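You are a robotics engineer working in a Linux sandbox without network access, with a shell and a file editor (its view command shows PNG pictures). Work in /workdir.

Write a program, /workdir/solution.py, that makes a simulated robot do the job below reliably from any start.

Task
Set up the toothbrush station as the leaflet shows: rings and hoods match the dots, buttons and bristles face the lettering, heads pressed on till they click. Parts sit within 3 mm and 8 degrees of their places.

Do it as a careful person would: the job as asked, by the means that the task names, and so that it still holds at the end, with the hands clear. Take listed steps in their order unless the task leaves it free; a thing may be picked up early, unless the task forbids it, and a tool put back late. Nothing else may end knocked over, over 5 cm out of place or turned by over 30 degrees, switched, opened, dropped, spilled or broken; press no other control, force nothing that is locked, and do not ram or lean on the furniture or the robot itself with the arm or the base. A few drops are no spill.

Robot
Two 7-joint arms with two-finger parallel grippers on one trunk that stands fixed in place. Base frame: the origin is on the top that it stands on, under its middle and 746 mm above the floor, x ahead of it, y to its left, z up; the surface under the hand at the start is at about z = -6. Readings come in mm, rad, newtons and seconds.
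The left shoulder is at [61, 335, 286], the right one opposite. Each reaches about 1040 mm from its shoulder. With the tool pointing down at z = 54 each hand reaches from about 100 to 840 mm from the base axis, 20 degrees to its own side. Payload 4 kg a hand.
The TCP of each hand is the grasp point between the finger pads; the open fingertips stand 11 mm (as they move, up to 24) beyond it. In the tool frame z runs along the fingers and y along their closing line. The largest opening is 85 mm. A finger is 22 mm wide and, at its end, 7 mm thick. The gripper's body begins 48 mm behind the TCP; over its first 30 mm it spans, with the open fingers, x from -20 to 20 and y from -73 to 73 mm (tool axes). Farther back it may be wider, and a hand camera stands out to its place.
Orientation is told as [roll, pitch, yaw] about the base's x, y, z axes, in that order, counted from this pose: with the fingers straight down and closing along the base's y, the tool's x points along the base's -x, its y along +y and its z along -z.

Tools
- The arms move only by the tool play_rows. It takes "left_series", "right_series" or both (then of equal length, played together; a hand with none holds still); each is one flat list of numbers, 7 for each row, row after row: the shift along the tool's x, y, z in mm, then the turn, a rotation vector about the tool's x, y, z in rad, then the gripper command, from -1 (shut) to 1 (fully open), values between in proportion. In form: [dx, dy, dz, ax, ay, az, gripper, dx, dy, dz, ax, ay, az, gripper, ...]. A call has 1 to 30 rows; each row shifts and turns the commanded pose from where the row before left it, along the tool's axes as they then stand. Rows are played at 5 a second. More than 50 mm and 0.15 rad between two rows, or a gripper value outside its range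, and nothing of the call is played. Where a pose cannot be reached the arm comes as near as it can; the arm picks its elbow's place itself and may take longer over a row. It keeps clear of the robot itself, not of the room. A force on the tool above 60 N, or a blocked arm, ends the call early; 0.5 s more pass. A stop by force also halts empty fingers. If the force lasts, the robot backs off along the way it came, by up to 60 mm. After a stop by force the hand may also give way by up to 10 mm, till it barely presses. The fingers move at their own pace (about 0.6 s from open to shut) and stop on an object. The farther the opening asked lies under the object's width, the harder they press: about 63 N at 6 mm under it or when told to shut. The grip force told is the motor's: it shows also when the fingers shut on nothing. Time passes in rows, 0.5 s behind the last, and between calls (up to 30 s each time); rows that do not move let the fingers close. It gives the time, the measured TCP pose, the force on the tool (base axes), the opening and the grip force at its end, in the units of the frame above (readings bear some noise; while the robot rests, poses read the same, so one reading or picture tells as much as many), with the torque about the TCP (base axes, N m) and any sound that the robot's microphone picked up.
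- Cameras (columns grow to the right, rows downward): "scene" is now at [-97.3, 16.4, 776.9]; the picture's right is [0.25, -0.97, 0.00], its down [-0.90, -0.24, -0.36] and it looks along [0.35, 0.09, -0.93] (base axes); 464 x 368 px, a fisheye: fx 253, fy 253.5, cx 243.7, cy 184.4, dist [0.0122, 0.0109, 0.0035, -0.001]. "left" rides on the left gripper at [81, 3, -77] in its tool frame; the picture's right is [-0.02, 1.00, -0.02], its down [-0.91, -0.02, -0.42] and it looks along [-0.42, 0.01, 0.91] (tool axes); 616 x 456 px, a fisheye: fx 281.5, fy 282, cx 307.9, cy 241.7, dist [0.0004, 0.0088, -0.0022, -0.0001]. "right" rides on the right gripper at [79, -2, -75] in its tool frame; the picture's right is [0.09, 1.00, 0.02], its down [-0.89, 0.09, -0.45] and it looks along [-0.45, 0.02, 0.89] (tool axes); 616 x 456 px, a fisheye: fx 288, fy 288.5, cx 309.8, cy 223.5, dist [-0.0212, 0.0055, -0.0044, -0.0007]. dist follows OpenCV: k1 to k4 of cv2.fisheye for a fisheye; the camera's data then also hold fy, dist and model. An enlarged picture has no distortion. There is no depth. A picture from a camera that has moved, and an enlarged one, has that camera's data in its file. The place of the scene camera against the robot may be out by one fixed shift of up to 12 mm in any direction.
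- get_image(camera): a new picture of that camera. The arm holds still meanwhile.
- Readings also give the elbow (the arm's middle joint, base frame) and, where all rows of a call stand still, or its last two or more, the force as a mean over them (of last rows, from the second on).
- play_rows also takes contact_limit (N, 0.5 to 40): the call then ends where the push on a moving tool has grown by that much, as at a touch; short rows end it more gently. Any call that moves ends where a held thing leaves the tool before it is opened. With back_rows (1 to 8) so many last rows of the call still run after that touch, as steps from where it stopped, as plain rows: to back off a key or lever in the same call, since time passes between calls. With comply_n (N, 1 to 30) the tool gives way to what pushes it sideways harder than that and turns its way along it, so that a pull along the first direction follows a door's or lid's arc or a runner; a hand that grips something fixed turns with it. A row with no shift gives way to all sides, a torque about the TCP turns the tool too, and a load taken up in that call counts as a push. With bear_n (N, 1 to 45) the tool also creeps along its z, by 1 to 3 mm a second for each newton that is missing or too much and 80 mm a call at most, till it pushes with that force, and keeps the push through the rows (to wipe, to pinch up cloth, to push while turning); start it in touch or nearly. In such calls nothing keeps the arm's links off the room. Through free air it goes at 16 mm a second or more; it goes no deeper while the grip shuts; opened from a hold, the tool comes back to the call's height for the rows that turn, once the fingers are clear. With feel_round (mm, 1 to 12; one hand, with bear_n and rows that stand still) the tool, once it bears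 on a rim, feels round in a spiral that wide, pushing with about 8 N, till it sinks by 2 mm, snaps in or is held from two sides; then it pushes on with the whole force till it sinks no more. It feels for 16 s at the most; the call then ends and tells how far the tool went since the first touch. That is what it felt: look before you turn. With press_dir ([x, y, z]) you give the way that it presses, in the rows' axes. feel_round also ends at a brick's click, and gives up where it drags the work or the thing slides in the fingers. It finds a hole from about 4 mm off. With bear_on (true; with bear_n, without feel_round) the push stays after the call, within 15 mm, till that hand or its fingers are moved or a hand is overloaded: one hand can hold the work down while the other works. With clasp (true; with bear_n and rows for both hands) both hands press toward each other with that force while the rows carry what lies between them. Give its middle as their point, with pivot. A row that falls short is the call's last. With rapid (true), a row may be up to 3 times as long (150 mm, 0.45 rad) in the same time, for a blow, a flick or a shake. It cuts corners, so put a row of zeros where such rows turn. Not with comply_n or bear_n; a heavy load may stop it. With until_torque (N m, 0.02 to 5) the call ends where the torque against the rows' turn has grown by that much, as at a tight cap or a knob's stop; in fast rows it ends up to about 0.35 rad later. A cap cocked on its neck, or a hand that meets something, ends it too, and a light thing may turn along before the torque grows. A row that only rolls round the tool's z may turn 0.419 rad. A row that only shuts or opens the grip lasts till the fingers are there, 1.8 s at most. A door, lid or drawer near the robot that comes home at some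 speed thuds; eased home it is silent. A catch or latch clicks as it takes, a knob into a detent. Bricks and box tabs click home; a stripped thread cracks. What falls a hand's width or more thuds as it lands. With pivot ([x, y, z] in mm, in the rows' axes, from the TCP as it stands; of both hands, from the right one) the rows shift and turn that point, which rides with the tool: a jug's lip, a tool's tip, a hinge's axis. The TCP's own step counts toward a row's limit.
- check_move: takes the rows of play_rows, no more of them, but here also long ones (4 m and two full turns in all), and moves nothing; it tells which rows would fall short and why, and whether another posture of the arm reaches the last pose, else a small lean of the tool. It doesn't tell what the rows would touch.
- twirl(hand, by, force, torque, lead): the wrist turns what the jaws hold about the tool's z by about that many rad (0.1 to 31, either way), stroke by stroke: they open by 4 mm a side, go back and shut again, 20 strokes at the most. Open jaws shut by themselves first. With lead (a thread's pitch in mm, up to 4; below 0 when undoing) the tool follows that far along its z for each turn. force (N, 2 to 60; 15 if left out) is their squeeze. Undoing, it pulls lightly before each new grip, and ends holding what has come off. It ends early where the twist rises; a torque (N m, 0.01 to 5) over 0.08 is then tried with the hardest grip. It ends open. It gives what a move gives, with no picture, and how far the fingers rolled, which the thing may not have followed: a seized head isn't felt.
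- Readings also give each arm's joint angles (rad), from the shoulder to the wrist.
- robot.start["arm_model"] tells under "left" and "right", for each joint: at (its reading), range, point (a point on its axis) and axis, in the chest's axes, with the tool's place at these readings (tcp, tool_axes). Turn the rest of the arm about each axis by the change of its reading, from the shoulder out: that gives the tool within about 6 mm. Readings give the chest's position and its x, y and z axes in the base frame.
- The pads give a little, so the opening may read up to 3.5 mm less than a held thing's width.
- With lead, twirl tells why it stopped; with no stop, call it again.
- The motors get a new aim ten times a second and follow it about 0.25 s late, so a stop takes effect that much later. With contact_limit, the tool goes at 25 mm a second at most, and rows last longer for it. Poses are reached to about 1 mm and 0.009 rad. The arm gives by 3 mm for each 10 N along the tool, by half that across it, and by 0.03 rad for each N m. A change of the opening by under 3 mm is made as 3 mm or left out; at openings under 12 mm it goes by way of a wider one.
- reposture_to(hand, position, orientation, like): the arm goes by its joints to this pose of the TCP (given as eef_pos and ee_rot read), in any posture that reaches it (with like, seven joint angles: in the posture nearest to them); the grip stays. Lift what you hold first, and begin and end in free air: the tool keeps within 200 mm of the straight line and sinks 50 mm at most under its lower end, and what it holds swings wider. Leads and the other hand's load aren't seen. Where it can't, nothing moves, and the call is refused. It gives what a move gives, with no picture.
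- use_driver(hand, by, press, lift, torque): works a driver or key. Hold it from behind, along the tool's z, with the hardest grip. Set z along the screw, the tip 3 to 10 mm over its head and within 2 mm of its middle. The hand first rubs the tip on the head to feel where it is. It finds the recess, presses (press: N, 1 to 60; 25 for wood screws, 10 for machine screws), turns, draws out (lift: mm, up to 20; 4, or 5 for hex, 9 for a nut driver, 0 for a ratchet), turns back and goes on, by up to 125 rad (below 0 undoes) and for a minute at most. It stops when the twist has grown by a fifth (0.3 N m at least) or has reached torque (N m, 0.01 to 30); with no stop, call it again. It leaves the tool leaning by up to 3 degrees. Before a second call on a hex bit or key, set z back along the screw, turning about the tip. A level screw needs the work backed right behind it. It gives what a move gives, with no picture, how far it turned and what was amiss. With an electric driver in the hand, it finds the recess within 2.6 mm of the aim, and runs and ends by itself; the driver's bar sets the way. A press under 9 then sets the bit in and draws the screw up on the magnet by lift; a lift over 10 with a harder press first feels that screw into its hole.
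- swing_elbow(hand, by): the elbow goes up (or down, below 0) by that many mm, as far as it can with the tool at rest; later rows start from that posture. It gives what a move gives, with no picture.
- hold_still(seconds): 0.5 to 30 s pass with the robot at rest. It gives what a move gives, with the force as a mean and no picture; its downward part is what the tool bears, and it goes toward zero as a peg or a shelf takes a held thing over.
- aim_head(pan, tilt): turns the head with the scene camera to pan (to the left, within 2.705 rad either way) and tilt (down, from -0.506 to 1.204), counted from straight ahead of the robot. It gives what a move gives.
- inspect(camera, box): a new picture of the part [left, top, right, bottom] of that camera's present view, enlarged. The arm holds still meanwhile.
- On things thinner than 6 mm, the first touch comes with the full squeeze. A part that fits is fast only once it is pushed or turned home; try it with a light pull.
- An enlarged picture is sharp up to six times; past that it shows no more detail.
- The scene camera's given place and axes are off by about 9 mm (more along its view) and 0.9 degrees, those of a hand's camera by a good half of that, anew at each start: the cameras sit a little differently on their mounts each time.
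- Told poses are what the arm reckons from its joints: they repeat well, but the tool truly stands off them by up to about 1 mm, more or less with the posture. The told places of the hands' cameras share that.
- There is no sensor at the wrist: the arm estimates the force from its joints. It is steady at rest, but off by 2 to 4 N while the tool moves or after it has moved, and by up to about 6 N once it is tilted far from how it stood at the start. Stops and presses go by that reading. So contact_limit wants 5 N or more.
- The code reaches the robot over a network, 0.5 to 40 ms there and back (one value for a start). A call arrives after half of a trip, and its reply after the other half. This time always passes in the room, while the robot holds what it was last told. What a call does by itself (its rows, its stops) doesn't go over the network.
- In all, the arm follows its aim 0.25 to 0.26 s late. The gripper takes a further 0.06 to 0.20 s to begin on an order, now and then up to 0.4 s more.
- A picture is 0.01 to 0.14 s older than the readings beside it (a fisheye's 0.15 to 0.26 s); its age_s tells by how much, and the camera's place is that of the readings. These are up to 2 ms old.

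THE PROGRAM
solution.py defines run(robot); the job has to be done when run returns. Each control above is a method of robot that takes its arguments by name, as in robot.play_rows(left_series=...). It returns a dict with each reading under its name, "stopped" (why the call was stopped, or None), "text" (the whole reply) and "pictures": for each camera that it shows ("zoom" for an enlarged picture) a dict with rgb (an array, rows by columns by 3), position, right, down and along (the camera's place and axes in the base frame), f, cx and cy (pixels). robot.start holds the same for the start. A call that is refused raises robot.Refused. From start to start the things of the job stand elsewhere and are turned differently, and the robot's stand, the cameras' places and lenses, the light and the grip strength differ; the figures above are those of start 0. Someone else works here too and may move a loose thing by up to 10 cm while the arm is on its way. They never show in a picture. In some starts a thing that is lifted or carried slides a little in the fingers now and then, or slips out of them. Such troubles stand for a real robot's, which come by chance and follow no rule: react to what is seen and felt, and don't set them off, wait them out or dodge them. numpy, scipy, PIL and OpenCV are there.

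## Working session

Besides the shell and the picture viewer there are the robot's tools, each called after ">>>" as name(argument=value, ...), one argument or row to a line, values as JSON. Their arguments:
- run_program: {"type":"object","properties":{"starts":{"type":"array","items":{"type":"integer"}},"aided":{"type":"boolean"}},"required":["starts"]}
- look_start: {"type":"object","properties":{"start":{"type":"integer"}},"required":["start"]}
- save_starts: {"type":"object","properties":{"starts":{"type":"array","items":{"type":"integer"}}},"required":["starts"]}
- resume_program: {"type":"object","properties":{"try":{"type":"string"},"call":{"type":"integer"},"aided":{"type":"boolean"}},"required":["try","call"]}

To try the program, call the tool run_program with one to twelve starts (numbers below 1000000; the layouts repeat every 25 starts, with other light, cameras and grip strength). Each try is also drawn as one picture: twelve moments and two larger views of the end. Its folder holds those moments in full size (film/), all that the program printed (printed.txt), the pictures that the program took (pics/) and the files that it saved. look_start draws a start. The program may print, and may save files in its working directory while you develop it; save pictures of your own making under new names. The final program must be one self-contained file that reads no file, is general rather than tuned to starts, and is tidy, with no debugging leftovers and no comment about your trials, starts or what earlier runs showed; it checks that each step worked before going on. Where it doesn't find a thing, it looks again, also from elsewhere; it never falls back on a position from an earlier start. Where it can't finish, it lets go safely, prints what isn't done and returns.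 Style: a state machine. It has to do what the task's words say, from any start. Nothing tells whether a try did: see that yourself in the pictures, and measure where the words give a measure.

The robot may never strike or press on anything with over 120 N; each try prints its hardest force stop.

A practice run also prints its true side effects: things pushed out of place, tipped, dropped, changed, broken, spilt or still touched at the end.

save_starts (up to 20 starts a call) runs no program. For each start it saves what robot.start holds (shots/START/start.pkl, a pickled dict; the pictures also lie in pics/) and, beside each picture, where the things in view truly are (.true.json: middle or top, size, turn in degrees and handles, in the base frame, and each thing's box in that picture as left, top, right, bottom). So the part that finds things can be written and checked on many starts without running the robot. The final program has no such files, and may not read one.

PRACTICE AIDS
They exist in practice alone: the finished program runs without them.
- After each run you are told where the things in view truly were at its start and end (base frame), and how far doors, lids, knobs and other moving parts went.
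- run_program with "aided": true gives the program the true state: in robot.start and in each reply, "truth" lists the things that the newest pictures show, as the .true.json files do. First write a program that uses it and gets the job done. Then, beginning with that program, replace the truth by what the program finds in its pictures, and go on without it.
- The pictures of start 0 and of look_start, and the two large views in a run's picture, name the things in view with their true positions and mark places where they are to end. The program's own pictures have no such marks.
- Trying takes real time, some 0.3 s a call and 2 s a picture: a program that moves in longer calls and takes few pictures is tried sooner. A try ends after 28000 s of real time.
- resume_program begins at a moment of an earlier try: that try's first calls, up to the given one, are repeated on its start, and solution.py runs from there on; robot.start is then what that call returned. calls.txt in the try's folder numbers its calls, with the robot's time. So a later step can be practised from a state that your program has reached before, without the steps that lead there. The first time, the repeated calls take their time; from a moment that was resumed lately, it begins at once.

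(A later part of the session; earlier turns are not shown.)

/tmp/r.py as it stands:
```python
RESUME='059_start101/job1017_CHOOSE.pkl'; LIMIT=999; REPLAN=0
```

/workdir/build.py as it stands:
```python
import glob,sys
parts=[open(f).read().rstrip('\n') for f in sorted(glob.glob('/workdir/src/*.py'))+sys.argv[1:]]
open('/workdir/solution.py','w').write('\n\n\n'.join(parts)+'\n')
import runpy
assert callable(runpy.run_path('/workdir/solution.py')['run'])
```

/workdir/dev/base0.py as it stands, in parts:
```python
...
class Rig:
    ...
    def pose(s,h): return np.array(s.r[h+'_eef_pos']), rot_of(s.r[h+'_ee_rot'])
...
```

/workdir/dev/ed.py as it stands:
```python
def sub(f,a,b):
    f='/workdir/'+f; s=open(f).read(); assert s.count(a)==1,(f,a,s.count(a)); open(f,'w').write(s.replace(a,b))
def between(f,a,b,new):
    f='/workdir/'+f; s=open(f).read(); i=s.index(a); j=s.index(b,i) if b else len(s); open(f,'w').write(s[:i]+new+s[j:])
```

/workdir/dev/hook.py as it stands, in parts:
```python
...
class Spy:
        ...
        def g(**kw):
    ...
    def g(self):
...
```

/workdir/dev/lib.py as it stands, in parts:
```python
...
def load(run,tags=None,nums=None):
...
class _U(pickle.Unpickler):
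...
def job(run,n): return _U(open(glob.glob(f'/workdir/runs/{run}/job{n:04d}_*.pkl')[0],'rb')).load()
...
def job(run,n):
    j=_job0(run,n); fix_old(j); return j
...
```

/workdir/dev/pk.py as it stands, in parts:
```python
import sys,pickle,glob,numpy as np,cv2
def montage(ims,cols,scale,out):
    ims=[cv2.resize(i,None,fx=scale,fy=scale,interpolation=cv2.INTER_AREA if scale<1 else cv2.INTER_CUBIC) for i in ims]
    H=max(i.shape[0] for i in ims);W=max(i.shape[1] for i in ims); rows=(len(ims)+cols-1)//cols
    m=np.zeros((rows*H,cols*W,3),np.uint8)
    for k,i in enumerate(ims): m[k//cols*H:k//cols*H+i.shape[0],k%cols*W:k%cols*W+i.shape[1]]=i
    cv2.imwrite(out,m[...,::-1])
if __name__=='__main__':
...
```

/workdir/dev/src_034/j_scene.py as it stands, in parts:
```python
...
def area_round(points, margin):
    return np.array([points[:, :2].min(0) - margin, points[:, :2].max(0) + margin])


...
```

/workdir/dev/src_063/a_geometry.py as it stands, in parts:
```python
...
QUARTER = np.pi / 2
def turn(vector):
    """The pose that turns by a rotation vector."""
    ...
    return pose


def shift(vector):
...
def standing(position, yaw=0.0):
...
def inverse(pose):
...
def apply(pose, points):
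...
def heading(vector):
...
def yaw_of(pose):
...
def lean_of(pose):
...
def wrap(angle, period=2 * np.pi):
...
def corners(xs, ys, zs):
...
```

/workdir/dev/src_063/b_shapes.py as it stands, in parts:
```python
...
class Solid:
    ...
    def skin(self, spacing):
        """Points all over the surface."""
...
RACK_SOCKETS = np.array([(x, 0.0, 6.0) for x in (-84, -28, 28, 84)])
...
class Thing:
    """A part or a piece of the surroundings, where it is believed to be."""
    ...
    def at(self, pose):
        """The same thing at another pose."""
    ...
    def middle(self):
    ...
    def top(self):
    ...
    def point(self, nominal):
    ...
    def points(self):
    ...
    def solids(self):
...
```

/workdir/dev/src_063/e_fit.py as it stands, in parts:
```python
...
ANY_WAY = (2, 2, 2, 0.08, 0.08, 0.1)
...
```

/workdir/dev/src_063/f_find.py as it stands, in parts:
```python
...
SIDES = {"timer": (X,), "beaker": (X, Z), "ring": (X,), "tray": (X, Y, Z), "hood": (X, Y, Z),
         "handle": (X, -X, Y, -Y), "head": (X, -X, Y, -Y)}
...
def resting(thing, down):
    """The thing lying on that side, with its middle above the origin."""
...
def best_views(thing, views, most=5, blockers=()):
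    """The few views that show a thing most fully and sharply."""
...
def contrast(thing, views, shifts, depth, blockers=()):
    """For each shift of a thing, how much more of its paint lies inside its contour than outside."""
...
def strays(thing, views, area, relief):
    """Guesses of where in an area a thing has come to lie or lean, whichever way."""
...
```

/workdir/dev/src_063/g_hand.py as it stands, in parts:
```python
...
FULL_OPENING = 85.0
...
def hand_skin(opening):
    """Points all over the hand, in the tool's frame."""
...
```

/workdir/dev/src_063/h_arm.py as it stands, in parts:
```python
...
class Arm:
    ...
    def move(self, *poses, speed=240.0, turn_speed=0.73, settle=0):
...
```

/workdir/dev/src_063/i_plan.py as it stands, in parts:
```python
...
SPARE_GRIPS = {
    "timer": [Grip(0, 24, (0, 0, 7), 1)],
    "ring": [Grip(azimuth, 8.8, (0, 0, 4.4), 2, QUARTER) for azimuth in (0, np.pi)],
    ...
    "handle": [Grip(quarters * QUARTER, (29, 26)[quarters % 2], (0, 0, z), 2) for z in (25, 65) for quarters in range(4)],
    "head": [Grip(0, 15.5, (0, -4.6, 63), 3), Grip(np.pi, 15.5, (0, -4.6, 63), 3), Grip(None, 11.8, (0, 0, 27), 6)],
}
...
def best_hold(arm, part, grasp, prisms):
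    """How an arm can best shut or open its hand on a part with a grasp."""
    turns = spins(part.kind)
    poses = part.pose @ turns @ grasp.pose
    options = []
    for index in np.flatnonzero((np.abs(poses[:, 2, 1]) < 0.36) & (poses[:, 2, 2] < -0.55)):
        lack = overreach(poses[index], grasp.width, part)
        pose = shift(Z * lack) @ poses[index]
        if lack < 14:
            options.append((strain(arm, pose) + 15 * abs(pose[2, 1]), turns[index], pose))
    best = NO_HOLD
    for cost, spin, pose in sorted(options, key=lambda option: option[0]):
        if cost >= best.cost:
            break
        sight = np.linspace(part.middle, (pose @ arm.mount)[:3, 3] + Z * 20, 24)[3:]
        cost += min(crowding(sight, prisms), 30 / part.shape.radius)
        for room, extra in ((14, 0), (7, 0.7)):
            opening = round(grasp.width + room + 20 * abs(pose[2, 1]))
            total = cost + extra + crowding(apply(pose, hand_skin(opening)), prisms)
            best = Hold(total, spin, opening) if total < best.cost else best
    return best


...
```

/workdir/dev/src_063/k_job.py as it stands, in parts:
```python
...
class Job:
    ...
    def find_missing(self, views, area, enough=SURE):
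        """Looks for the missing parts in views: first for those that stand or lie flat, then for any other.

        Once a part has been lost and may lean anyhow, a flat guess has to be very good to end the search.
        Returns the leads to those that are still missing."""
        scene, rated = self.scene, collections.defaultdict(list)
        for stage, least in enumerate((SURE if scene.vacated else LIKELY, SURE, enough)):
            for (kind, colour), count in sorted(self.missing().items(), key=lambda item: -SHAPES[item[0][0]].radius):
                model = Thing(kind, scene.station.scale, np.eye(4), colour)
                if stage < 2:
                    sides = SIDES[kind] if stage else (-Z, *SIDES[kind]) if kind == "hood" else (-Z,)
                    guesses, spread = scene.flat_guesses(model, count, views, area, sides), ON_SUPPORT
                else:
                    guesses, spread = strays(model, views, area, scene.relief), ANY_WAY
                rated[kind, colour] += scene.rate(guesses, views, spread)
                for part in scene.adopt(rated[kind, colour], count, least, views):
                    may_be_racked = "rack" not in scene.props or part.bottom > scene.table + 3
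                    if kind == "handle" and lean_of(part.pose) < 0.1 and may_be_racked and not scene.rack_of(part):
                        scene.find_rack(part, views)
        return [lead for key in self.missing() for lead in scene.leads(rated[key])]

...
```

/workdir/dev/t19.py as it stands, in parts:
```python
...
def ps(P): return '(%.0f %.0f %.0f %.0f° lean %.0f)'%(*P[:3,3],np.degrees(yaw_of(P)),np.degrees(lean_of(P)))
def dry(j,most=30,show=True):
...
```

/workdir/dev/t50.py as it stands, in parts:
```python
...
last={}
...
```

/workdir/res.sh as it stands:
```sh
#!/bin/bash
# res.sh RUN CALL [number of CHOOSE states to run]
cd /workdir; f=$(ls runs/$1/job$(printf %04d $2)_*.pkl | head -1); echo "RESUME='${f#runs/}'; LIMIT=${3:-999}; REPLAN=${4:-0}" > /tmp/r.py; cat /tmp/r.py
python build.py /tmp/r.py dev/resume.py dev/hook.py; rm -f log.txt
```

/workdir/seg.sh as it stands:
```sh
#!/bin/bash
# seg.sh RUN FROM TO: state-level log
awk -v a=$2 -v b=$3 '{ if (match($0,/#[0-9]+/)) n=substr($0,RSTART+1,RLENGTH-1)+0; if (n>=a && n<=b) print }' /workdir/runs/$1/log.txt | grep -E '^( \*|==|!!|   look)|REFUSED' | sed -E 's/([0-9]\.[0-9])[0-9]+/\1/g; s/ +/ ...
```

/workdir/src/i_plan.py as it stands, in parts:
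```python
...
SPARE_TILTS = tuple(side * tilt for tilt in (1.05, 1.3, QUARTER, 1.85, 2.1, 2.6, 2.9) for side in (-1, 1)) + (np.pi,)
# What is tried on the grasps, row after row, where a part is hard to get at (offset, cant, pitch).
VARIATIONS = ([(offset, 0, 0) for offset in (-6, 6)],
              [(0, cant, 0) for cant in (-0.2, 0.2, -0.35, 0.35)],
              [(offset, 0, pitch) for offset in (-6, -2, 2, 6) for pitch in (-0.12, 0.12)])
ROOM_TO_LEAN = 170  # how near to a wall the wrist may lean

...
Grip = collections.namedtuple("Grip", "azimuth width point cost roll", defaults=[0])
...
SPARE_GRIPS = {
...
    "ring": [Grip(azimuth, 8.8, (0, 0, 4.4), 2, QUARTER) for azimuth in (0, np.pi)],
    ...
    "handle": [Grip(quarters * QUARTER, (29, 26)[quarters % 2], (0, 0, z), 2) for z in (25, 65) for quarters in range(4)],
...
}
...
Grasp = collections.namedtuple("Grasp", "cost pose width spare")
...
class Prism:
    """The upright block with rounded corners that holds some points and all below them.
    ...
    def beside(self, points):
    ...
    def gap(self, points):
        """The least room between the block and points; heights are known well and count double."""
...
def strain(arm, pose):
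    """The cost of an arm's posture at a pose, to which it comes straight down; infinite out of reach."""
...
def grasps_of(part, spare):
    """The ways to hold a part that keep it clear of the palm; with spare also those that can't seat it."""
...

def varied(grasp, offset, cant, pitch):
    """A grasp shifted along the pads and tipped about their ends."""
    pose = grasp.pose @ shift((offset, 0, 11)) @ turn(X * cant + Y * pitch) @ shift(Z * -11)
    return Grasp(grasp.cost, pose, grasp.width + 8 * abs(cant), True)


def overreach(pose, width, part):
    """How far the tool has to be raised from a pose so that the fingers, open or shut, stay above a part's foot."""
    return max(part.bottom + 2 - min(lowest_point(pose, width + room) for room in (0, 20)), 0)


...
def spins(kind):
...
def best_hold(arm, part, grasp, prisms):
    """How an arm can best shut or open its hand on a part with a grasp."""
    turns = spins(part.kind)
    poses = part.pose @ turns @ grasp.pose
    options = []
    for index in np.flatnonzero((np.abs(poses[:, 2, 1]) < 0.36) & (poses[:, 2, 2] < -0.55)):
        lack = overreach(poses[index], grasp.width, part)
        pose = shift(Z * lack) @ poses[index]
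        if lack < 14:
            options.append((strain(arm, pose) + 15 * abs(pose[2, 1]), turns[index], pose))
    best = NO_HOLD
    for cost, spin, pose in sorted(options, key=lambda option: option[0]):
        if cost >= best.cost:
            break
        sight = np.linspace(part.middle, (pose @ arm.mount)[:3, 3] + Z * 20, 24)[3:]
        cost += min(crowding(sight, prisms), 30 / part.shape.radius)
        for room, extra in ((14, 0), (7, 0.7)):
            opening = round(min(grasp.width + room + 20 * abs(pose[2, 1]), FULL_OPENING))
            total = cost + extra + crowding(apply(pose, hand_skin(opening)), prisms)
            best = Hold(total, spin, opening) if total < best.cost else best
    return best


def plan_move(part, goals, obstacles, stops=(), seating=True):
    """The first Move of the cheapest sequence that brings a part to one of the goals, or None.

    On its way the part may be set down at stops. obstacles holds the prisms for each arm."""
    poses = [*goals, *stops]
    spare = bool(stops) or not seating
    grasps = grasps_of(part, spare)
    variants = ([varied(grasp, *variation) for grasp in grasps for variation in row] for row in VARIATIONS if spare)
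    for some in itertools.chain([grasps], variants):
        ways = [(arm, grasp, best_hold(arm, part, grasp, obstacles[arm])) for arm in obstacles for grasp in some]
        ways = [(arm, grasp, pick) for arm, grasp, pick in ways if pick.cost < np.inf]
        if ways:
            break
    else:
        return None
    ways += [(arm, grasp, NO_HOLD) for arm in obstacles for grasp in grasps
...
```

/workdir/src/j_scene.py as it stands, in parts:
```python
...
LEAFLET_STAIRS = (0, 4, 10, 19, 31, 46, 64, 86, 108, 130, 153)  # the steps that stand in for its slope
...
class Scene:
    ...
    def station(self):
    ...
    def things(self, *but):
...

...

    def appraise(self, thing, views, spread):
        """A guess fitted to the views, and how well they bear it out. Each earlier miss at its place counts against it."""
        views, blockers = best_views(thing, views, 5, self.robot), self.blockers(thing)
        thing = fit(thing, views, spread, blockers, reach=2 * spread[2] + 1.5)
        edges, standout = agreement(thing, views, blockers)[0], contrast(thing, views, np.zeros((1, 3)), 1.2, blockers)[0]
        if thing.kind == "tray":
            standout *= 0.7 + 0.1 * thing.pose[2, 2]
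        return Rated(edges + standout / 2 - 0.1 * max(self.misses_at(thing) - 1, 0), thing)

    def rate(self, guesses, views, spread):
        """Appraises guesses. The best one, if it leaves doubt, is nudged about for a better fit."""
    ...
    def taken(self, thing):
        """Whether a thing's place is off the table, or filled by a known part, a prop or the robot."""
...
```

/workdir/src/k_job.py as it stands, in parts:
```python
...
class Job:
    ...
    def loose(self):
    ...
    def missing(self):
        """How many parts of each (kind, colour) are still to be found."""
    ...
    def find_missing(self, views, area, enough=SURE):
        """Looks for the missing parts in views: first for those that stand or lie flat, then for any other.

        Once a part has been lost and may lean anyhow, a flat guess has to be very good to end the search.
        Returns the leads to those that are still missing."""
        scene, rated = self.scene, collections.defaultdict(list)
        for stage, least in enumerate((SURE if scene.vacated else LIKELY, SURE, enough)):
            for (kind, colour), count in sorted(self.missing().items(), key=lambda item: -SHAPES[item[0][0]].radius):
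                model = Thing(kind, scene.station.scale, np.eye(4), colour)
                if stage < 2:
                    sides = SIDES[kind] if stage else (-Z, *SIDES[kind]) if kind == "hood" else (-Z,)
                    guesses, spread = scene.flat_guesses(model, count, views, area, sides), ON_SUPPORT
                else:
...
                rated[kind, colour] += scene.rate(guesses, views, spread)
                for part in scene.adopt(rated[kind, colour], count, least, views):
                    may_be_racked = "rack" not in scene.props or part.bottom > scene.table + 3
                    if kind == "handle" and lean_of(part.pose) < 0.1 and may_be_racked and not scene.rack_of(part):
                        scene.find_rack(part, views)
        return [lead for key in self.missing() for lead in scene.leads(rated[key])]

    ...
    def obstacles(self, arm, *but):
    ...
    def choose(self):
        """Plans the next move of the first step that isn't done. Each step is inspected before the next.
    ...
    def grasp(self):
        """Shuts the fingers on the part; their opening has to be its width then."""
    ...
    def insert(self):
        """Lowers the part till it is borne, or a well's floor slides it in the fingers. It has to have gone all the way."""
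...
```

```bash
cd /workdir && grep -c "leaning_guesses" src/j_scene.py; python - <<'E'
import sys; sys.path.insert(0,'dev')
from ed import *
sub('src/i_plan.py','''    "timer": [Grip(0, 24, (0, 0, 7), 1)],''','''    "timer": [Grip(0, 24, (0, 0, 7), 1)] + [Grip(azimuth, 72, (0, 0, 36), 4, QUARTER) for azimuth in (0, np.pi)],''')
sub('src/i_plan.py','''    "head": [Grip(0, 15.5, (0, -4.6, 63), 3), Grip(np.pi, 15.5, (0, -4.6, 63), 3), Grip(None, 11.8, (0, 0, 27), 6)],''',
'''    "head": [Grip(azimuth, 15.5, (0, -4.6, 63), 3) for azimuth in (0, np.pi)] + [Grip(None, 11.8, (0, 0, 27), 6)]
            + [Grip(azimuth, 77.3, (0, 0, 38.6), 12, QUARTER) for azimuth in (0, np.pi)],''')
sub('src/i_plan.py','''round(grasp.width + room + 20 * abs(pose[2, 1]))''','''round(min(grasp.width + room + 20 * abs(pose[2, 1]), FULL_OPENING))''')
sub('src/j_scene.py','''    def appraise(self, thing, views, spread):''','''    def leaning_guesses(self, model, views):
        """How a handle may lean in each of the rack's sockets."""
        rack, angles = self.props.get("rack"), np.linspace(-0.28, 0.28, 15)
        for socket in RACK_SOCKETS if rack and model.kind == "handle" else ():
            pivot = standing(rack.point(socket) + Z * 10, yaw_of(rack.pose))
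            guesses = [model.at(pivot @ turn(lean) @ shift(Z * -9)) for lean in corners(angles, angles, [0])]
            near = best_views(model.at(pivot), views, 5, self.robot)
            yield max(guesses, key=lambda guess: contrast(guess, near, np.zeros((1, 3)), 3)[0])

    def appraise(self, thing, views, spread):''')
sub('src/k_job.py','''                    guesses, spread = strays(model, views, area, scene.relief), ANY_WAY''','''                    guesses, spread = [*scene.leaning_guesses(model, views), *strays(model, views, area, scene.relief)], ANY_WAY''')
E
cd dev; cat > t77.py <<'E'
from t19 import *
j=_U=None
import lib
j=lib._U(open('../runs/063_start107/job0386_SURVEY.pkl','rb')).load(); sc=j.scene
V=load('063_start107',nums=[378,382,386])
model=Thing('handle',sc.station.scale,np.eye(4))
t=time.time(); G=list(sc.leaning_guesses(model,V)); print(time.time()-t,[(ps(g.pose),sc.taken(g)) for g in G])
print([(round(r,2),ps(g.pose)) for r,g in sc.rate(G,V,ANY_WAY)])
j.find_missing(V,area_round(np.array([[208,355,0.]]),190)); print(j.missing(),ps(sc.parts[-1].pose),sc.parts[-1].middle,time.time()-t)
dry(j,6)
j=lib._U(open('../runs/063_start110/job0720_CHOOSE.pkl','rb')).load(); dry(j,5)
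E
python t77.py
```

```text
0
2.7141008377075195 [('(179 194 -1 79° lean 0)', True), ('(188 248 -1 79° lean 0)', True), ('(198 302 -1 79° lean 0)', True), ('(207 355 -1 80° lean 12)', False)]
[(np.float64(1.22), '(207 356 0 80° lean 12)')]
Counter() (207 359 0 -78° lean 12) [223.41 359.01  76.87] 15.415237665176392
TW-handle:l6/0.5,0.5[2s] TW-handle:l6/0.5,0.5[1s] handle:l7/0.5,0.2[1s] handle:l8/0.3,0.2[1s] handle:l8/0.5,0.5 handle:l11/0.5,0.5 LEFT ['blue ring', 'green ring', 'yellow ring', 'red ring', 'head', 'head', 'head', 'head', 'blue hood', 'green hood', 'yellow hood', 'red hood']
DET-head:r46/0.2,0.2[31s](495 -200 4 20° lean 92) DET-head:r21/0.8,0.8[29s](488 -240 -5 90° lean 0) head:r4/0.0,0.0 hood:l4/0.0,0.0 hood:r3/0.0,0.0 LEFT ['yellow hood', 'red hood']
```

```bash
cd /workdir && cat dev/resume.py; ./res.sh 063_start107 368 12
```

```text
def run(robot):
    j=load_job(robot,RESUME); state=State[RESUME.split('_')[-1][:-4]]; n=0
    if state is State.APPROACH and REPLAN: state=State.CHOOSE; j.shifts[j.move.part]-=j.seat is None
    while state is not State.DONE:
        n+=state is State.CHOOSE
        if n>LIMIT: break
        try: state=getattr(j,state.name.lower())()
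        except (Halted,robot.Refused):
            j.halts+=1; state=State.RECOVER if j.halts<MOST_HALTS else State.FINISH
RESUME='063_start107/job0368_APPROACH.pkl'; LIMIT=12; REPLAN=0
```

>>> resume_program(
  try="063_start107",
  call=368,
)

```text
start 107: the program ran to its end; ended at 1135 s after 343 calls; force stops 0; side effects: none; picture: runs/064_start107/film.png
truly, at the start (base frame, mm): toothbrush handle middle [207.0, 356.0, 77.0], turned -80.0 degrees; red ring middle [168.0, -504.0, -3.0], turned 94.0 degrees; red hood middle [486.0, -283.0, 7.0], turned -158.0 degrees; toothbrush handle middle [198.0, 302.0, 77.0], turned 130.0 degrees; yellow ring middle [364.0, -180.0, -3.0], turned 23.0 degrees; yellow hood middle [414.0, -296.0, 7.0], turned -5.0 degrees; toothbrush handle middle [190.0, 248.0, 77.0], turned 108.0 degrees; green ring middle [319.0, -581.0, -3.0], turned -65.0 degrees; green hood middle [473.0, -433.0, 7.0], turned -84.0 degrees; toothbrush handle middle [181.0, 194.0, 77.0], turned -114.0 degrees; blue ring middle [253.0, -509.0, -3.0], turned 107.0 degrees; blue hood middle [170.0, -377.0, 7.0], turned -11.0 degrees; rinsing beaker middle [342.0, 362.0, 31.0], turned -20.0 degrees; rinsing beaker middle [385.0, 283.0, 31.0], turned -42.0 degrees; floss tray middle [55.0, -156.0, 9.0], turned 32.0 degrees; sand timer middle [40.0, 124.0, 28.0], turned 94.0 degrees
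truly, at the end (base frame, mm): toothbrush handle middle [273.0, -121.0, 83.0], turned -88.0 degrees; red ring middle [168.0, -504.0, -3.0], turned 94.0 degrees; red hood middle [486.0, -283.0, 7.0], turned -158.0 degrees; toothbrush handle middle [270.0, 25.0, 83.0], turned -88.0 degrees; yellow ring middle [364.0, -180.0, -3.0], turned 23.0 degrees; yellow hood middle [414.0, -296.0, 7.0], turned -5.0 degrees; toothbrush handle middle [272.0, -72.0, 83.0], turned -88.0 degrees; green ring middle [319.0, -581.0, -3.0], turned -65.0 degrees; green hood middle [473.0, -433.0, 7.0], turned -84.0 degrees; toothbrush handle middle [271.0, -23.0, 83.0], turned -87.0 degrees; blue ring middle [253.0, -509.0, -3.0], turned 107.0 degrees; blue hood middle [170.0, -377.0, 7.0], turned -11.0 degrees; rinsing beaker middle [241.0, 82.0, 42.0], turned -78.0 degrees; rinsing beaker middle [249.0, -180.0, 42.0], turned -115.0 degrees; floss tray middle [207.0, -20.0, 21.0], turned 92.0 degrees; sand timer middle [210.0, -120.0, 39.0], turned 81.0 degrees
```

```bash
cd /workdir && ./seg.sh 064_start107 368 900 170 | grep -v "track.*True" | head -40; ./res.sh 063_start110 720 5
```

```text
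#372  * track handle False [0. 0. 0.] 0.0° [0.3 0.9] 
#374  * track handle False [0. 0. 0.] 0.0° [0.4 0.8] 
!! approach -> SEARCH #374 handle ['handle']
#378 #382 #386 !! found handle (207.9 353.0 -0.1 | -92.6° lean 11.9°) 
#390 #394 #398 #402 #406 #410 #414  * rack (193.5 274.8 -7.9 | 79.5° lean 0.0°) 
 * examine [('(207.3 358.8 -0.1 | -76.1° lean 11.9°)', '')] rack (193.5 274.8 -7.9 | 79.5° lean 0.0°)
== #414 handle TWIST left cost 11.0 tilt 0.5 0.5 w 28.3 42 grasp [ 6.1 0. 113.4] (178.5 194.5 -1.9 | -115.2° lean 0.0°) cpu 1.9
#427 #428  * rack (193.8 274.6 -7.9 | 79.5° lean 0.0°) 
#432 #433  * rack (194.1 274.8 -7.9 | 79.6° lean 0.0°) 
#439 #443 #447 #451 #455 #459 #463  * rack (194.0 274.7 -7.9 | 79.5° lean 0.0°) 
 * examine [('(178.6 194.4 -1.9 | -98.6° lean 0.0°)', '')] rack (194.0 274.7 -7.9 | 79.5° lean 0.0°)
== #463 handle TWIST left cost 10.6 tilt 0.4 0.4 w 25.3 40 grasp [ -0. 3.1 114.8] (207.6 358.8 -0.1 | -76.1° lean 11.9°) cpu 0.6
#476 #477  * rack (193.1 275.0 -7.9 | 79.7° lean 0.0°) 
#482 #483  * rack (192.5 275.0 -7.9 | 79.8° lean 0.0°) 
#489 #493 #497 #501 #505 #509 #513  * rack (193.2 274.8 -7.9 | 79.8° lean 0.0°) 
 * examine [('(211.1 361.3 -0.3 | -94.2° lean 11.9°)', '')] rack (193.2 274.8 -7.9 | 79.8° lean 0.0°)
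== #513 handle left cost 12.4 tilt 0.2 0.0 w 25.3 40 grasp [ -0. 0. 115.2] (211.1 361.3 -0.3 | -94.2° lean 11.9°) cpu 1.1
#524 #525 #527 #528 #532 #533  * aim handle foot [-13.3 3.7 -0.5] rot [-2.3 -6.3 0.1 ] [0.8 0.5] goal [-0.1 0.7 -0.2]
 * insert handle [ 0.6 -0.4 1.3] RELEASE clicks 0
== #538 handle left cost 14.9 tilt 0.5 0.5 w 28.3 42 grasp [ -6.1 -0. 113.4] (187.6 247.6 -2.0 | 81.2° lean 0.0°) cpu 0.9
#549 #550 #552 #553 #558 #559  * aim handle foot [-1.5 0.1 1.6] rot [-0.3 -1.6 -0.0] [0.7 0.7] goal [-0.9 0.7 -0.1]
 * insert handle [-0.4 1.3 0.7] RELEASE clicks 0
== #564 handle left cost 14.9 tilt 0.8 0.8 w 25.3 39 grasp [ -0. 9.2 111.3 ] (178.0 194.5 -1.9 | -98.4° lean 0.0°) cpu 0.5
#573 #574 #576 #577 #581 #582  * aim handle foot [ 0.6 1.7 -0.5] rot [-0.2 0.4 1.9] [0.8 0.7] goal [-1.0 0.9 -0.3]
 * insert handle [ 0.6 -0.0 -0.0] RELEASE clicks 0
== #587 handle left cost 17.2 tilt 0.5 0.5 w 23.2 37 grasp [ 0. -6.2 137.1] (198.0 302.2 -2.0 | 81.0° lean 0.0°) cpu 0.2
!! lift -> RECOVER #595 handle []
!! recover -> SEARCH #597 handle ['handle']
#601 #605 #609 !! found handle (198.2 301.6 -1.9 | 74.5° lean 0.0°) 
#613 #617 #621 #625 #629 #633  * rack (193.1 274.2 -7.9 | 79.9° lean 0.0°) 
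 * examine [('(198.0 301.6 -2.0 | 81.7° lean 0.0°)', '')] rack (193.1 274.2 -7.9 | 79.9° lean 0.0°)
== #633 handle left cost 17.2 tilt 0.5 0.5 w 23.2 37 grasp [ 0. -6.2 137.1] (198.0 301.6 -2.0 | 81.7° lean 0.0°) cpu 0.2
#644 #645 #647 #648 #652 #653  * aim handle foot [ 0.2 0.4 -0.6] rot [-0.0 0.5 0.8 ] [0.8 0.8] goal [-0.6 -1.1 0.0]
 * insert handle [ 1.6 -0.5 0.0] RELEASE clicks 0
#662 #665  * inspect handle BAD !! [ 1.3 0.1 -0.0] -6.9° lean 0.7° [0.8 0.9] 
 * inspect handle OK [ 0.4 -0.0 0. ] -0.5° lean 0.0° [0.8 0.9] 
 * inspect handle OK [0.9 1.1 0. ] 0.9° lean 0.0° [0.8 0.9] 
 * inspect handle OK [ 1.1 -0.1 0. ] 0.1° lean 0.0° [0.9 0.8] 
#671 #675 #678 #681 #685 #688 #692 #696  * examine [('(276.7 -120.8 3.7 | -95.1° lean 0.7°)', '')] rack (193.1 274.2 -7.9 | 79.9° lean 0.0°)
== #696 handle left cost 9.3 tilt 0.0 0.0 w 28.3 42 grasp [ 0. 0. 115.0] (276.7 -120.8 3.7 | -95.1° lean 0.7°) cpu 0.7
RESUME='063_start110/job0720_CHOOSE.pkl'; LIMIT=5; REPLAN=0
```

>>> resume_program(
  try="063_start110",
  call=720,
)

```text
start 110: the program ran to its end; ended at 1289 s after 102 calls; force stops 0; side effects: the hand isn't clear of tb hood3; picture: runs/065_start110/film.png
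truly, at the start (base frame, mm): toothbrush handle middle [186.0, 301.0, 85.0], turned -118.0 degrees; red ring middle [453.0, -119.0, -1.0], turned 167.0 degrees; red hood middle [435.0, -411.0, 10.0], turned -40.0 degrees; toothbrush handle middle [189.0, 243.0, 85.0], turned -98.0 degrees; yellow ring middle [486.0, -411.0, -1.0], turned -61.0 degrees; yellow hood middle [235.0, -379.0, 10.0], turned 175.0 degrees; toothbrush handle middle [193.0, 184.0, 85.0], turned -164.0 degrees; green ring middle [432.0, -228.0, -1.0], turned 98.0 degrees; green hood middle [197.0, -54.0, 10.0], turned 149.0 degrees; toothbrush handle middle [196.0, 126.0, 85.0], turned -146.0 degrees; blue ring middle [646.0, -267.0, -1.0], turned -27.0 degrees; blue hood middle [227.0, -198.0, 10.0], turned 30.0 degrees; rinsing beaker middle [393.0, 287.0, 35.0], turned 75.0 degrees; rinsing beaker middle [566.0, 293.0, 35.0], turned 67.0 degrees; floss tray middle [498.0, -312.0, 12.0], turned -86.0 degrees; sand timer middle [258.0, 342.0, 32.0], turned 130.0 degrees
truly, at the end (base frame, mm): toothbrush handle middle [367.0, 56.0, 91.0], turned -92.0 degrees; red ring middle [367.0, 56.0, 145.0], turned -177.0 degrees; red hood middle [435.0, -411.0, 10.0], turned -40.0 degrees; toothbrush handle middle [366.0, 5.0, 91.0], turned -93.0 degrees; yellow ring middle [365.0, 5.0, 145.0], turned 0.0 degrees; yellow hood middle [235.0, -379.0, 10.0], turned 175.0 degrees; toothbrush handle middle [365.0, -48.0, 91.0], turned -93.0 degrees; green ring middle [364.0, -48.0, 145.0], turned 129.0 degrees; green hood middle [197.0, -54.0, 10.0], turned 149.0 degrees; toothbrush handle middle [363.0, -100.0, 91.0], turned -92.0 degrees; blue ring middle [363.0, -100.0, 145.0], turned 18.0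 degrees; blue hood middle [359.0, -100.0, 219.0], turned -91.0 degrees; rinsing beaker middle [335.0, -161.0, 48.0], turned 14.0 degrees; rinsing beaker middle [341.0, 119.0, 48.0], turned -40.0 degrees; floss tray middle [299.0, 12.0, 25.0], turned 89.0 degrees; sand timer middle [296.0, -95.0, 44.0], turned 69.0 degrees
```

```bash
cd /workdir && ./seg.sh 065_start110 720 1000 170 | grep -v "inspect" | head -40
```

```text
== #720 head DETOUR !! right cost 51.5 tilt 0.2 0.2 w 80.4 85 grasp [-10.9 -4.6 39.8] (385.5 -257.8 3.8 | -70.7° lean 92.1°) cpu 28.6
#724  * track head True [ 1.5 -1.3 0.0] -0.6° [0.9 0.9] 
#726  * track head True [0. 0.0 0.0] -0.3° [0.8 0.9] 
#734 #735  * aim head foot [ 0.1 -1.2 0.8] rot [-0.5 -2.0 -0.1 ] [0.8 0.8] goal [0. 0. 0.]
 * insert head [0.0 0.1 0.9 ] RELEASE clicks 0
#740  * track head True [ 0.5 -0.0 0.0] -0.7° [0.9 0.9] 
== #740 head DETOUR !! right cost 25.9 tilt 0.8 0.8 w 16.1 32 grasp [-19.6 -3.9 74.4] (495.8 -200.2 3.7 | 19.3° lean 92.1°) cpu 28.2
#742  * track head True [-1.7 0.0 0.0] 0.7° [0.9 0.9] 
#744  * track head True [-0.0 -0.0 0.1] 0.0° [0.9 0.9] 
#752 #753  * aim head foot [ 0.0 -0.0 0.8] rot [ 0.0 -1.0 -0.2 ] [0.8 0.7 ] goal [0. 0. 0.]
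 * insert head [ 0.1 0.3 -0.7] RELEASE clicks 0
#758  * track head True [ 0.1 1.3 -0.3 ] -1.1° [0.9 0.9] 
== #758 head right cost 9.0 tilt 0.0 0.0 w 12.0 26 grasp [-0. 0. 78.8] (492.3 -238.6 -5.4 | -91.1° lean 0.1°) cpu 0.2
#760  * track head True [ 0.9 -0.0 -0. ] 1.8° [0.9 0.9] 
#762  * track head True [-0.0 -0.0 0.0] 0.1° [0.9 0.9] 
#770 #771  * aim head foot [ 1.1 -0. -0.2 ] rot [-0.5 0.3 0.0] [0.8 0.7] goal [-0.2 0.4 -0.0]
 * insert head [-0. 1.2 14.5] PRESS clicks 0
 * press head [-0.4 0.5 0.2] RELEASE clicks 1
#794  * track head True [-1. -1.6 0.0] 3.1° [0.8 0.9] 
== #801 blue hood left cost 9.1 tilt 0.0 0.0 w 23.4 37 grasp [ 0. 0. 30.7] (226.9 -198.1 -5.0 | 29.3° lean 0.0°) cpu 0.4
#806  * track blue hood True [-0.3 -0.2 0. ] 3.1° [0.8 0.6] 
#808  * track blue hood True [0.0 0.0 0.0] -0.0° [0.9 0.7] 
#816 #817  * aim blue hood foot [-0.0 0.1 0.1] rot [-0.0 -0.1 0.2 ] [0.9 0.3] goal [0.4 0.2 0.0]
 * insert blue hood [ 0.3 -0.7 -0.3 ] RELEASE clicks 0
#822  * track blue hood True [0.3 0.1 0.0] 0.3° [0.9 0.7] 
```

```bash
cd /workdir && rm -rf dev/src_066; cp -r src dev/src_066; cd dev && cat > t78.py <<'E'
from t50 import *
rng=np.random.default_rng(int(sys.argv[1])); N=int(sys.argv[2])
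tot=collections.Counter(); bad=collections.Counter()
def pickable(j,p):
    but=[q for q in j.loose()]+[s.part for s in j.seats if s.part and s.kind in('timer','tray','beaker')]
    O={a:j.obstacles(a,*but) for a in j.workers}; G=grasps_of(p,True)
    for row in ([(0,0,0)],*VARIATIONS):
        if any(best_hold(a,p,varied(g,*v),O[a]).cost<np.inf for g in G for v in row for a in O): return True
    return False
for k in map(int,sys.argv[3:]):
    r,n=last[k]; j=job(r,n); j.shifts.clear(); j.views=[]
    for s in j.seats: s.tries=0
    for step in range(45):
        for s in j.seats: s.inspected=True
        j.examined=set(j.scene.parts); j.surveys=99
        st=j.choose(); m=j.move
        if st.name not in('APPROACH','WRENCH'): break
        p=m.part
        if j.seat:
            P=p.pose; sc=j.scene
            low=[(t.kind,Prism(s.points)) for t in sc.things(p) for s in t.solids()]+[(s.paint,Prism(s.points)) for s in sc.robot if s.points[:,2].min()<30]
            for i in range(N):
                drop=i%2
                if drop: spot=P[:3,3]+(m.goal-P)[:3,3]*rng.uniform()+rng.normal(0,45,3)
                else: a=rng.uniform(0,6.283); spot=P[:3,3]+rng.uniform(40,100)*np.array([np.cos(a),np.sin(a),0])
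                if not drop and p.kind=='handle': continue
                sides=SIDES[p.kind] if p.kind in('head','handle') else (-Z,) if not drop or p.kind=='ring' else (-Z,*SIDES[p.kind])
                p.pose=standing((*spot[:2],sc.table),rng.uniform(0,6.28))@resting(p.at(np.eye(4)),sides[rng.integers(len(sides))]).pose
                pts=np.vstack([s.skin(4) for s in p.solids()])
                near=sorted((round(float(q.beside(pts).min())),nm) for nm,q in low)
                if sc.top.beside(p.middle)>-30 or near[0][0]<1: continue
                key=(p.kind,'drop' if drop else 'moved'); tot[key]+=1
                if not pickable(j,p):
                    bad[key]+=1; seen=[]; 
                    for d,nm in near:
                        if nm not in [x[1] for x in seen]: seen.append((d,nm))
                    print(k,step,key,p.middle.round(),round(np.degrees(lean_of(p.pose))),seen[:2],flush=True)
            p.pose=P
        m.part.pose=m.goal
        if j.seat: j.seat.part=m.part
print({k:(bad[k],tot[k]) for k in sorted(tot)})
E
(timeout 560 python t78.py 1 12 0 1 2 3 4 5 6 7 8 9 10 11 > /tmp/m1.txt 2>&1 & timeout 560 python t78.py 2 12 12 13 14 15 16 17 18 19 20 21 22 24 > /tmp/m2.txt 2>&1; wait); cat /tmp/m1.txt /tmp/m2.txt | tr -d "'" | cut -c1-420 | head -70
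```

```text
1 1 (tray, drop) [ 425. -298.   12.] 88 [(5, leaflet), (6, hood)]
1 19 (hood, drop) [ 342. -278.    6.] 90 [(3, station), (37, handle)]
2 19 (hood, drop) [ 244. -266.   -0.] 90 [(1, station), (10, beaker)]
3 15 (ring, drop) [338. -73.   1.] 0 [(2, station), (23, handle)]
6 12 (ring, moved) [64.  1.  4.] 0 [(4, foot), (109, hood)]
6 22 (hood, moved) [  42. -263.   14.] 0 [(4, arm), (89, board)]
9 6 (handle, drop) [217. 116.   4.] 90 [(3, station), (16, tray)]
10 17 (hood, drop) [ 249. -138.    5.] 90 [(4, station), (35, timer)]
10 18 (hood, drop) [249. -84.   5.] 90 [(6, station), (20, timer)]
11 6 (timer, moved) [ 65. 414.  32.] 0 [(18, arm), (116, rack)]
11 16 (ring, drop) [405. -81.   0.] 0 [(22, leaflet), (39, station)]
11 23 (hood, drop) [378. -35.  10.] 0 [(15, station), (37, handle)]
{(beaker, drop): (0, 55), (beaker, moved): (0, 115), (handle, drop): (1, 22), (head, drop): (0, 55), (head, moved): (0, 72), (hood, drop): (5, 104), (hood, moved): (1, 213), (ring, drop): (2, 137), (ring, moved): (1, 210), (timer, drop): (0, 20), (timer, moved): (1, 56), (tray, drop): (1, 24), (tray, moved): (0, 43)}
12 15 (ring, drop) [382. 165.  -2.] 0 [(2, station), (23, handle)]
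13 22 (hood, drop) [396.  59.  10.] 180 [(5, station), (28, handle)]
14 22 (hood, drop) [408. -49.   8.] 90 [(5, station), (17, hood)]
15 13 (ring, drop) [ 426. -117.   -3.] 0 [(1, station), (23, ring)]
15 22 (hood, drop) [ 445. -202.    7.] 180 [(1, station), (37, beaker)]
16 23 (hood, drop) [299. -22.  13.] 0 [(1, station), (5, board)]
17 14 (ring, drop) [429.  -9.  -0.] 0 [(6, station), (26, handle)]
17 15 (ring, moved) [  46. -396.   -0.] 0 [(2, arm), (129, board)]
18 1 (tray, moved) [ 533. -308.   10.] 0 [(7, leaflet), (72, board)]
18 18 (hood, moved) [ 127. -341.    8.] 0 [(2, arm), (108, board)]
18 19 (hood, drop) [ 215. -171.    8.] 0 [(2, station), (20, timer)]
19 13 (ring, drop) [ 384. -175.    2.] 0 [(5, station), (24, handle)]
19 23 (hood, drop) [ 391. -197.    8.] 90 [(4, station), (25, handle)]
22 0 (timer, drop) [148. 322.   5.] 90 [(12, arm), (16, station)]
22 12 (ring, drop) [488.  53.  -3.] 0 [(1, leaflet), (94, hood)]
22 22 (hood, drop) [366. 101.   2.] 90 [(1, station), (38, beaker)]
22 23 (hood, moved) [ 71. 261.   7.] 0 [(2, arm), (119, station)]
22 23 (hood, moved) [180. 239.   7.] 0 [(14, station), (24, tray)]
24 11 (ring, drop) [434.  -2.  -2.] 0 [(10, leaflet), (29, station)]
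24 12 (ring, drop) [412.   4.  -2.] 0 [(6, station), (24, handle)]
24 19 (hood, drop) [ 270. -109.    7.] 180 [(6, station), (9, board)]
{(beaker, drop): (0, 70), (beaker, moved): (0, 123), (handle, drop): (0, 26), (head, drop): (0, 36), (head, moved): (0, 81), (hood, drop): (8, 117), (hood, moved): (3, 198), (ring, drop): (7, 132), (ring, moved): (1, 199), (timer, drop): (1, 34), (timer, moved): (0, 64), (tray, drop): (0, 19), (tray, moved): (1, 42)}
```

```bash
cd /workdir && python - <<'E'
import sys; sys.path.insert(0,'dev')
from ed import *
between('src/i_plan.py','# What is tried on the grasps','ROOM_TO_LEAN','''# What is tried on the grasps, row after row, where a part is hard to get at (offset, cant, pitch, skew).
VARIATIONS = ([(offset, 0, 0, 0) for offset in (-6, 6)],
              [(0, cant, 0, 0) for cant in (-0.2, 0.2, -0.35, 0.35)],
              [(offset, 0, pitch, 0) for offset in (-6, -2, 2, 6) for pitch in (-0.12, 0.12)],
              [(offset, 0, 0, skew) for offset in (-5, 5) for skew in (-0.3, 0.3, -0.6, 0.6)])
''')
between('src/i_plan.py','def varied(','def overreach(','''def varied(grasp, part, offset, cant, pitch, skew):
    """A grasp shifted along the pads, tipped about their ends, and skewed about the vertical."""
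    pose = grasp.pose @ shift((offset, 0, 11)) @ turn(X * cant + Y * pitch + part.pose[2, :3] @ grasp.pose[:3, :3] * skew)
    return Grasp(grasp.cost + 10 * abs(skew), pose @ shift(Z * -11), grasp.width + 8 * abs(cant) + 13 * abs(skew), True)


''')
sub('src/i_plan.py','varied(grasp, *variation)','varied(grasp, part, *variation)')
sub('dev/t78.py','([(0,0,0)],','([(0,0,0,0)],')
sub('dev/t78.py','varied(g,*v)','varied(g,p,*v)')
sub('dev/t78.py',"                    print(k,step","                    pickle.dump((j,p),open('/tmp/case_%d_%d_%d.pkl'%(k,step,i),'wb')); print(k,step")
E
cd dev; rm -f /tmp/case_*; (timeout 570 python t78.py 1 12 0 1 2 3 4 5 6 7 8 9 10 11 > /tmp/m1.txt 2>&1 & timeout 570 python t78.py 2 12 12 13 14 15 16 17 18 19 20 21 22 24 > /tmp/m2.txt 2>&1; wait); cat /tmp/m1.txt /tmp/m2.txt | tr -d "'" | grep -v "^{" | cut -c1-200 | head -70
```

```text
1 1 (tray, drop) [ 425. -298.   12.] 88 [(5, leaflet), (6, hood)]
2 19 (hood, drop) [ 244. -266.   -0.] 90 [(1, station), (10, beaker)]
3 15 (ring, drop) [338. -73.   1.] 0 [(2, station), (23, handle)]
6 12 (ring, moved) [64.  1.  4.] 0 [(4, foot), (109, hood)]
6 22 (hood, moved) [  42. -263.   14.] 0 [(4, arm), (89, board)]
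9 6 (handle, drop) [217. 116.   4.] 90 [(3, station), (16, tray)]
11 6 (timer, moved) [ 65. 414.  32.] 0 [(18, arm), (116, rack)]
11 16 (ring, drop) [405. -81.   0.] 0 [(22, leaflet), (39, station)]
11 23 (hood, drop) [378. -35.  10.] 0 [(15, station), (37, handle)]
12 15 (ring, drop) [382. 165.  -2.] 0 [(2, station), (23, handle)]
13 22 (hood, drop) [396.  59.  10.] 180 [(5, station), (28, handle)]
15 13 (ring, drop) [ 426. -117.   -3.] 0 [(1, station), (23, ring)]
16 23 (hood, drop) [299. -22.  13.] 0 [(1, station), (5, board)]
17 14 (ring, drop) [429.  -9.  -0.] 0 [(6, station), (26, handle)]
17 15 (ring, moved) [  46. -396.   -0.] 0 [(2, arm), (129, board)]
18 1 (tray, moved) [ 533. -308.   10.] 0 [(7, leaflet), (72, board)]
19 13 (ring, drop) [ 384. -175.    2.] 0 [(5, station), (24, handle)]
22 12 (ring, drop) [488.  53.  -3.] 0 [(1, leaflet), (94, hood)]
22 23 (hood, moved) [ 71. 261.   7.] 0 [(2, arm), (119, station)]
22 23 (hood, moved) [180. 239.   7.] 0 [(14, station), (24, tray)]
24 11 (ring, drop) [434.  -2.  -2.] 0 [(10, leaflet), (29, station)]
24 12 (ring, drop) [412.   4.  -2.] 0 [(6, station), (24, handle)]
```

```bash
cd /workdir/dev && cat > t79.py <<'E'
from t50 import *
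import lib
def names(j,sc,but):
    n=['robot']*len(sc.robot)
    for t in sc.things(*but): n+= [f'lf{f}' for f in LEAFLET_STAIRS[:-1]] if t.kind=='leaflet' else [t.kind]*len(t.solids())
    return n+['wall']*len(sc.walls)+['parked']
for f in sorted(glob.glob('/tmp/case_*'))[int(sys.argv[1])::2]:
    j,p=pickle.load(open(f,'rb')); sc=j.scene
    but=[q for q in j.loose()]+[s.part for s in j.seats if s.part and s.kind in('timer','tray','beaker')]
    N=names(j,sc,but); best=(-99,None)
    for a in j.workers:
      O=j.obstacles(a,*but)
      for g0 in grasps_of(p,True):
       for v in [(o,c,pi,0) for o in (-7,0,7) for c in (-.3,0,.3) for pi in (0,0.12)]:
        g=varied(g0,p,*v)
        for sp in spins(p.kind):
            pose=p.pose@sp@g.pose
            if abs(pose[2,1])>0.36 or pose[2,2]>-0.55: continue
            lack=overreach(pose,g.width,p); pose=shift(Z*lack)@pose
            pts=apply(pose,hand_skin(round(min(g.width+7+20*abs(pose[2,1]),85)))[::3]); lo,hi=pts.min(0),pts.max(0)
            gaps={}
            for n,q in zip(N,O):
                b=q.bounds
                if not(b[0]<hi[0] and b[1]<hi[1] and lo[0]<b[2] and lo[1]<b[3]): continue
                gp=q.gap(pts)
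                if gp<3: gaps[n]=min(gaps.get(n,9),round(gp))
                if gp<best[0]: break
            m=min(gaps.values(),default=3)
            if m>best[0] and strain(a,pose)<np.inf: best=(m,v,'az',round(np.degrees(wrap(heading(pose[:3,0])-yaw_of(sc.station.pose)))),'tilt',round(float(-np.arcsin(pose[2,0])),2),gaps)
    print(f[10:-4],p.kind,apply(inverse(sc.station.pose),p.middle)[:2].round(),'lf',apply(inverse(sc.props['leaflet'].pose),p.middle)[:2].round(),best,flush=True)
E
(timeout 570 python t79.py 0 > /tmp/m1.txt 2>&1 & timeout 570 python t79.py 1 > /tmp/m2.txt 2>&1; wait); cat /tmp/m1.txt /tmp/m2.txt | tr -d "'" | cut -c1-170
```

```text
11_16_9 ring [102. 111.] lf [-127.  211.] (3, (0, -0.3, 0.12, 0), az, -92, tilt, 0.38, {})
11_6_4 timer [-428. -173.] lf [382. 531.] (-2, (7, 0.3, 0.12, 0), az, 125, tilt, 0.68, {robot: -2})
13_22_3 hood [43. 76.] lf [ 85. -46.] (0, (-7, -0.3, 0.12, 0), az, -61, tilt, -0.12, {station: 0, lf46: 1, hood: 1})
16_23_5 hood [173. -30.] lf [ 167. -159.] (3, (-7, 0.3, 0, 0), az, -175, tilt, -0.25, {})
17_15_10 ring [ 455. -242.] lf [ 352. -411.] (1, (7, -0.3, 0, 0), az, -15, tilt, 0.65, {robot: 1})
19_13_9 ring [62. 74.] lf [133. -73.] (3, (-7, 0.3, 0, 0), az, -97, tilt, -0.25, {})
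22_12_9 ring [189. 198.] lf [217.  33.] (0, (7, 0.3, 0.12, 0), az, -7, tilt, 0.38, {lf4: 2, lf10: 1, lf19: 1, lf31: 2, lf46: 0, lf64: 0, parked: 1})
22_23_4 hood [-30. -89.] lf [  45. -284.] (3, (7, -0.3, 0, 0), az, -116, tilt, -0.25, {})
24_12_3 ring [20. 73.] lf [137. -43.] (1, (-7, -0.3, 0, 0), az, -95, tilt, -0.25, {lf31: 2, lf46: 2, handle: 1})
3_15_7 ring [ 5. 69.] lf [ 59. -79.] (3, (-7, -0.3, 0, 0), az, -85, tilt, -0.25, {})
6_22_0 hood [ 230. -203.] lf [ 334. -361.] (-3, (7, -0.3, 0, 0), az, -149, tilt, 0.65, {robot: -3})
11_23_9 hood [53. 89.] lf [-80. 236.] (-4, (7, 0.3, 0, 0), az, -82, tilt, -0.0, {handle: -2, head: -2, hood: -4, ring: -4})
12_15_3 ring [-90.  78.] lf [-39. -83.] (3, (7, -0.3, 0, 0), az, 75, tilt, -0.0, {station: 3})
15_13_11 ring [49. 75.] lf [186. -82.] (1, (-7, 0, 0, 0), az, -76, tilt, -0.5, {station: 1, lf46: 2})
17_14_9 ring [12. 77.] lf [-72. -68.] (3, (-7, 0, 0.12, 0), az, -106, tilt, -0.37, {})
18_1_8 tray [216. 232.] lf [251.  74.] (-15, (-7, 0, 0, 0), az, -102, tilt, 0.65, {lf0: -4, lf4: -13, lf10: -14, lf19: -15, lf31: -15, lf46: -6})
1_1_7 tray [119. 167.] lf [100. -23.] (-5, (-7, 0.3, 0, 0), az, 3, tilt, -0.54, {lf4: -5, lf10: -5, lf19: -1})
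22_23_0 hood [ -63. -195.] lf [  28. -393.] (0, (7, -0.3, 0, 0), az, -21, tilt, 0.65, {robot: 0})
24_11_7 ring [18. 96.] lf [138. -20.] (0, (7, -0.3, 0.12, 0), az, -96, tilt, -0.12, {handle: 0})
2_19_7 hood [181.  12.] lf [ 195. -175.] (-4, (7, 0.3, 0, 0), az, 38, tilt, 0.78, {station: -4, board: -3})
6_12_0 ring [ -34. -224.] lf [  74. -409.] (1, (7, 0, 0, 0), az, 101, tilt, 0.25, {robot: 1})
9_6_9 handle [-117.  -82.] lf [ -97. -246.] (-9, (7, 0, 0.12, 0), az, -3, tilt, -0.12, {station: -9})
```

```bash
cd /workdir && python - <<'E'
import sys; sys.path.insert(0,'dev')
from ed import *
between('src/i_plan.py','# What is tried on the grasps','ROOM_TO_LEAN','''# What is tried on the grasps, row after row, where a part is hard to get at (offsets, cants, pitches, skews).
VARIATIONS = (((-6, 6), [0], [0], [0]),
              ([0], (-0.2, 0.2, -0.35, 0.35), [0], [0]),
              ((-7, -2, 2, 7), [0], (-0.12, 0.12), [0]),
              ((-5, 5), [0], [0], (-0.3, 0.3, -0.6, 0.6)),
              ((-7, 7), (-0.15, 0.15, -0.3, 0.3), (0, 0.12), [0]))
''')
sub('src/i_plan.py','''    variants = ([varied(grasp, part, *variation) for grasp in grasps for variation in row] for row in VARIATIONS if spare)''','''    variants = ([varied(grasp, part, *variation) for grasp in grasps for variation in itertools.product(*row)]
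                for row in VARIATIONS if spare)''')
sub('dev/t78.py','([(0,0,0,0)],','(([0],)*4,')
sub('dev/t78.py','for v in row for','for v in itertools.product(*row) for')
E
cd dev; cat > t80.py <<'E'
from t50 import *
from t19 import dry
for f in sorted(glob.glob('/tmp/case_*'))[int(sys.argv[1])::2]:
    j,p=pickle.load(open(f,'rb')); t=time.time()
    j.scene.vacated=[p.middle]*2
    o,left=dry(j,1,False); print(f[10:-4],p.kind,[x[:30] for x in o],j.move and j.move.part is p,round(time.time()-t),flush=True)
E
(timeout 570 python t80.py 0 > /tmp/m1.txt 2>&1 & timeout 570 python t80.py 1 > /tmp/m2.txt 2>&1; wait); cat /tmp/m1.txt /tmp/m2.txt | tr -d "'" | cut -c1-170
```

```text
11_16_9 ring [head:r4/0.0,0.0[20s]] False 20
11_6_4 timer [beaker:l5/0.0,0.0[10s]] False 10
13_22_3 hood [] None 11
16_23_5 hood [hood:r6/0.0,0.0[1s]] False 1
17_15_10 ring [head:r3/0.0,0.0[3s]] False 3
19_13_9 ring [ring:r9/0.6,0.6[2s]] False 2
22_12_9 ring [ring:r9/0.2,0.2[1s]] False 1
22_23_4 hood [hood:r8/0.3,0.2[1s]] False 1
24_12_3 ring [ring:l5/0.0,0.0[4s]] False 4
3_15_7 ring [head:r4/0.0,0.0[12s]] False 12
6_22_0 hood [hood:r5/0.2,0.2[0s]] False 0
11_23_9 hood [hood:r7/0.2,0.3[2s]] False 2
12_15_3 ring [DET-ring:l24/0.2,0.2[16s](430 ] True 16
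15_13_11 ring [ring:r5/0.0,0.0[4s]] False 4
17_14_9 ring [ring:r10/0.6,0.6[3s]] False 3
18_1_8 tray [beaker:l4/0.0,0.0[7s]] False 7
1_1_7 tray [beaker:r6/0.2,0.2[7s]] False 7
22_23_0 hood [hood:r8/0.3,0.2[0s]] False 0
24_11_7 ring [ring:r5/0.0,0.0[4s]] False 4
2_19_7 hood [hood:r7/0.5,0.5[0s]] False 0
6_12_0 ring [ring:r5/0.0,0.0[2s]] False 2
9_6_9 handle [handle:l8/0.6,0.6[2s]] False 2
```

```bash
cd /workdir && python build.py dev/hook.py; rm -f log.txt; rm -rf dev/src_066; cp -r src dev/src_066
```

```text
(no output)
```

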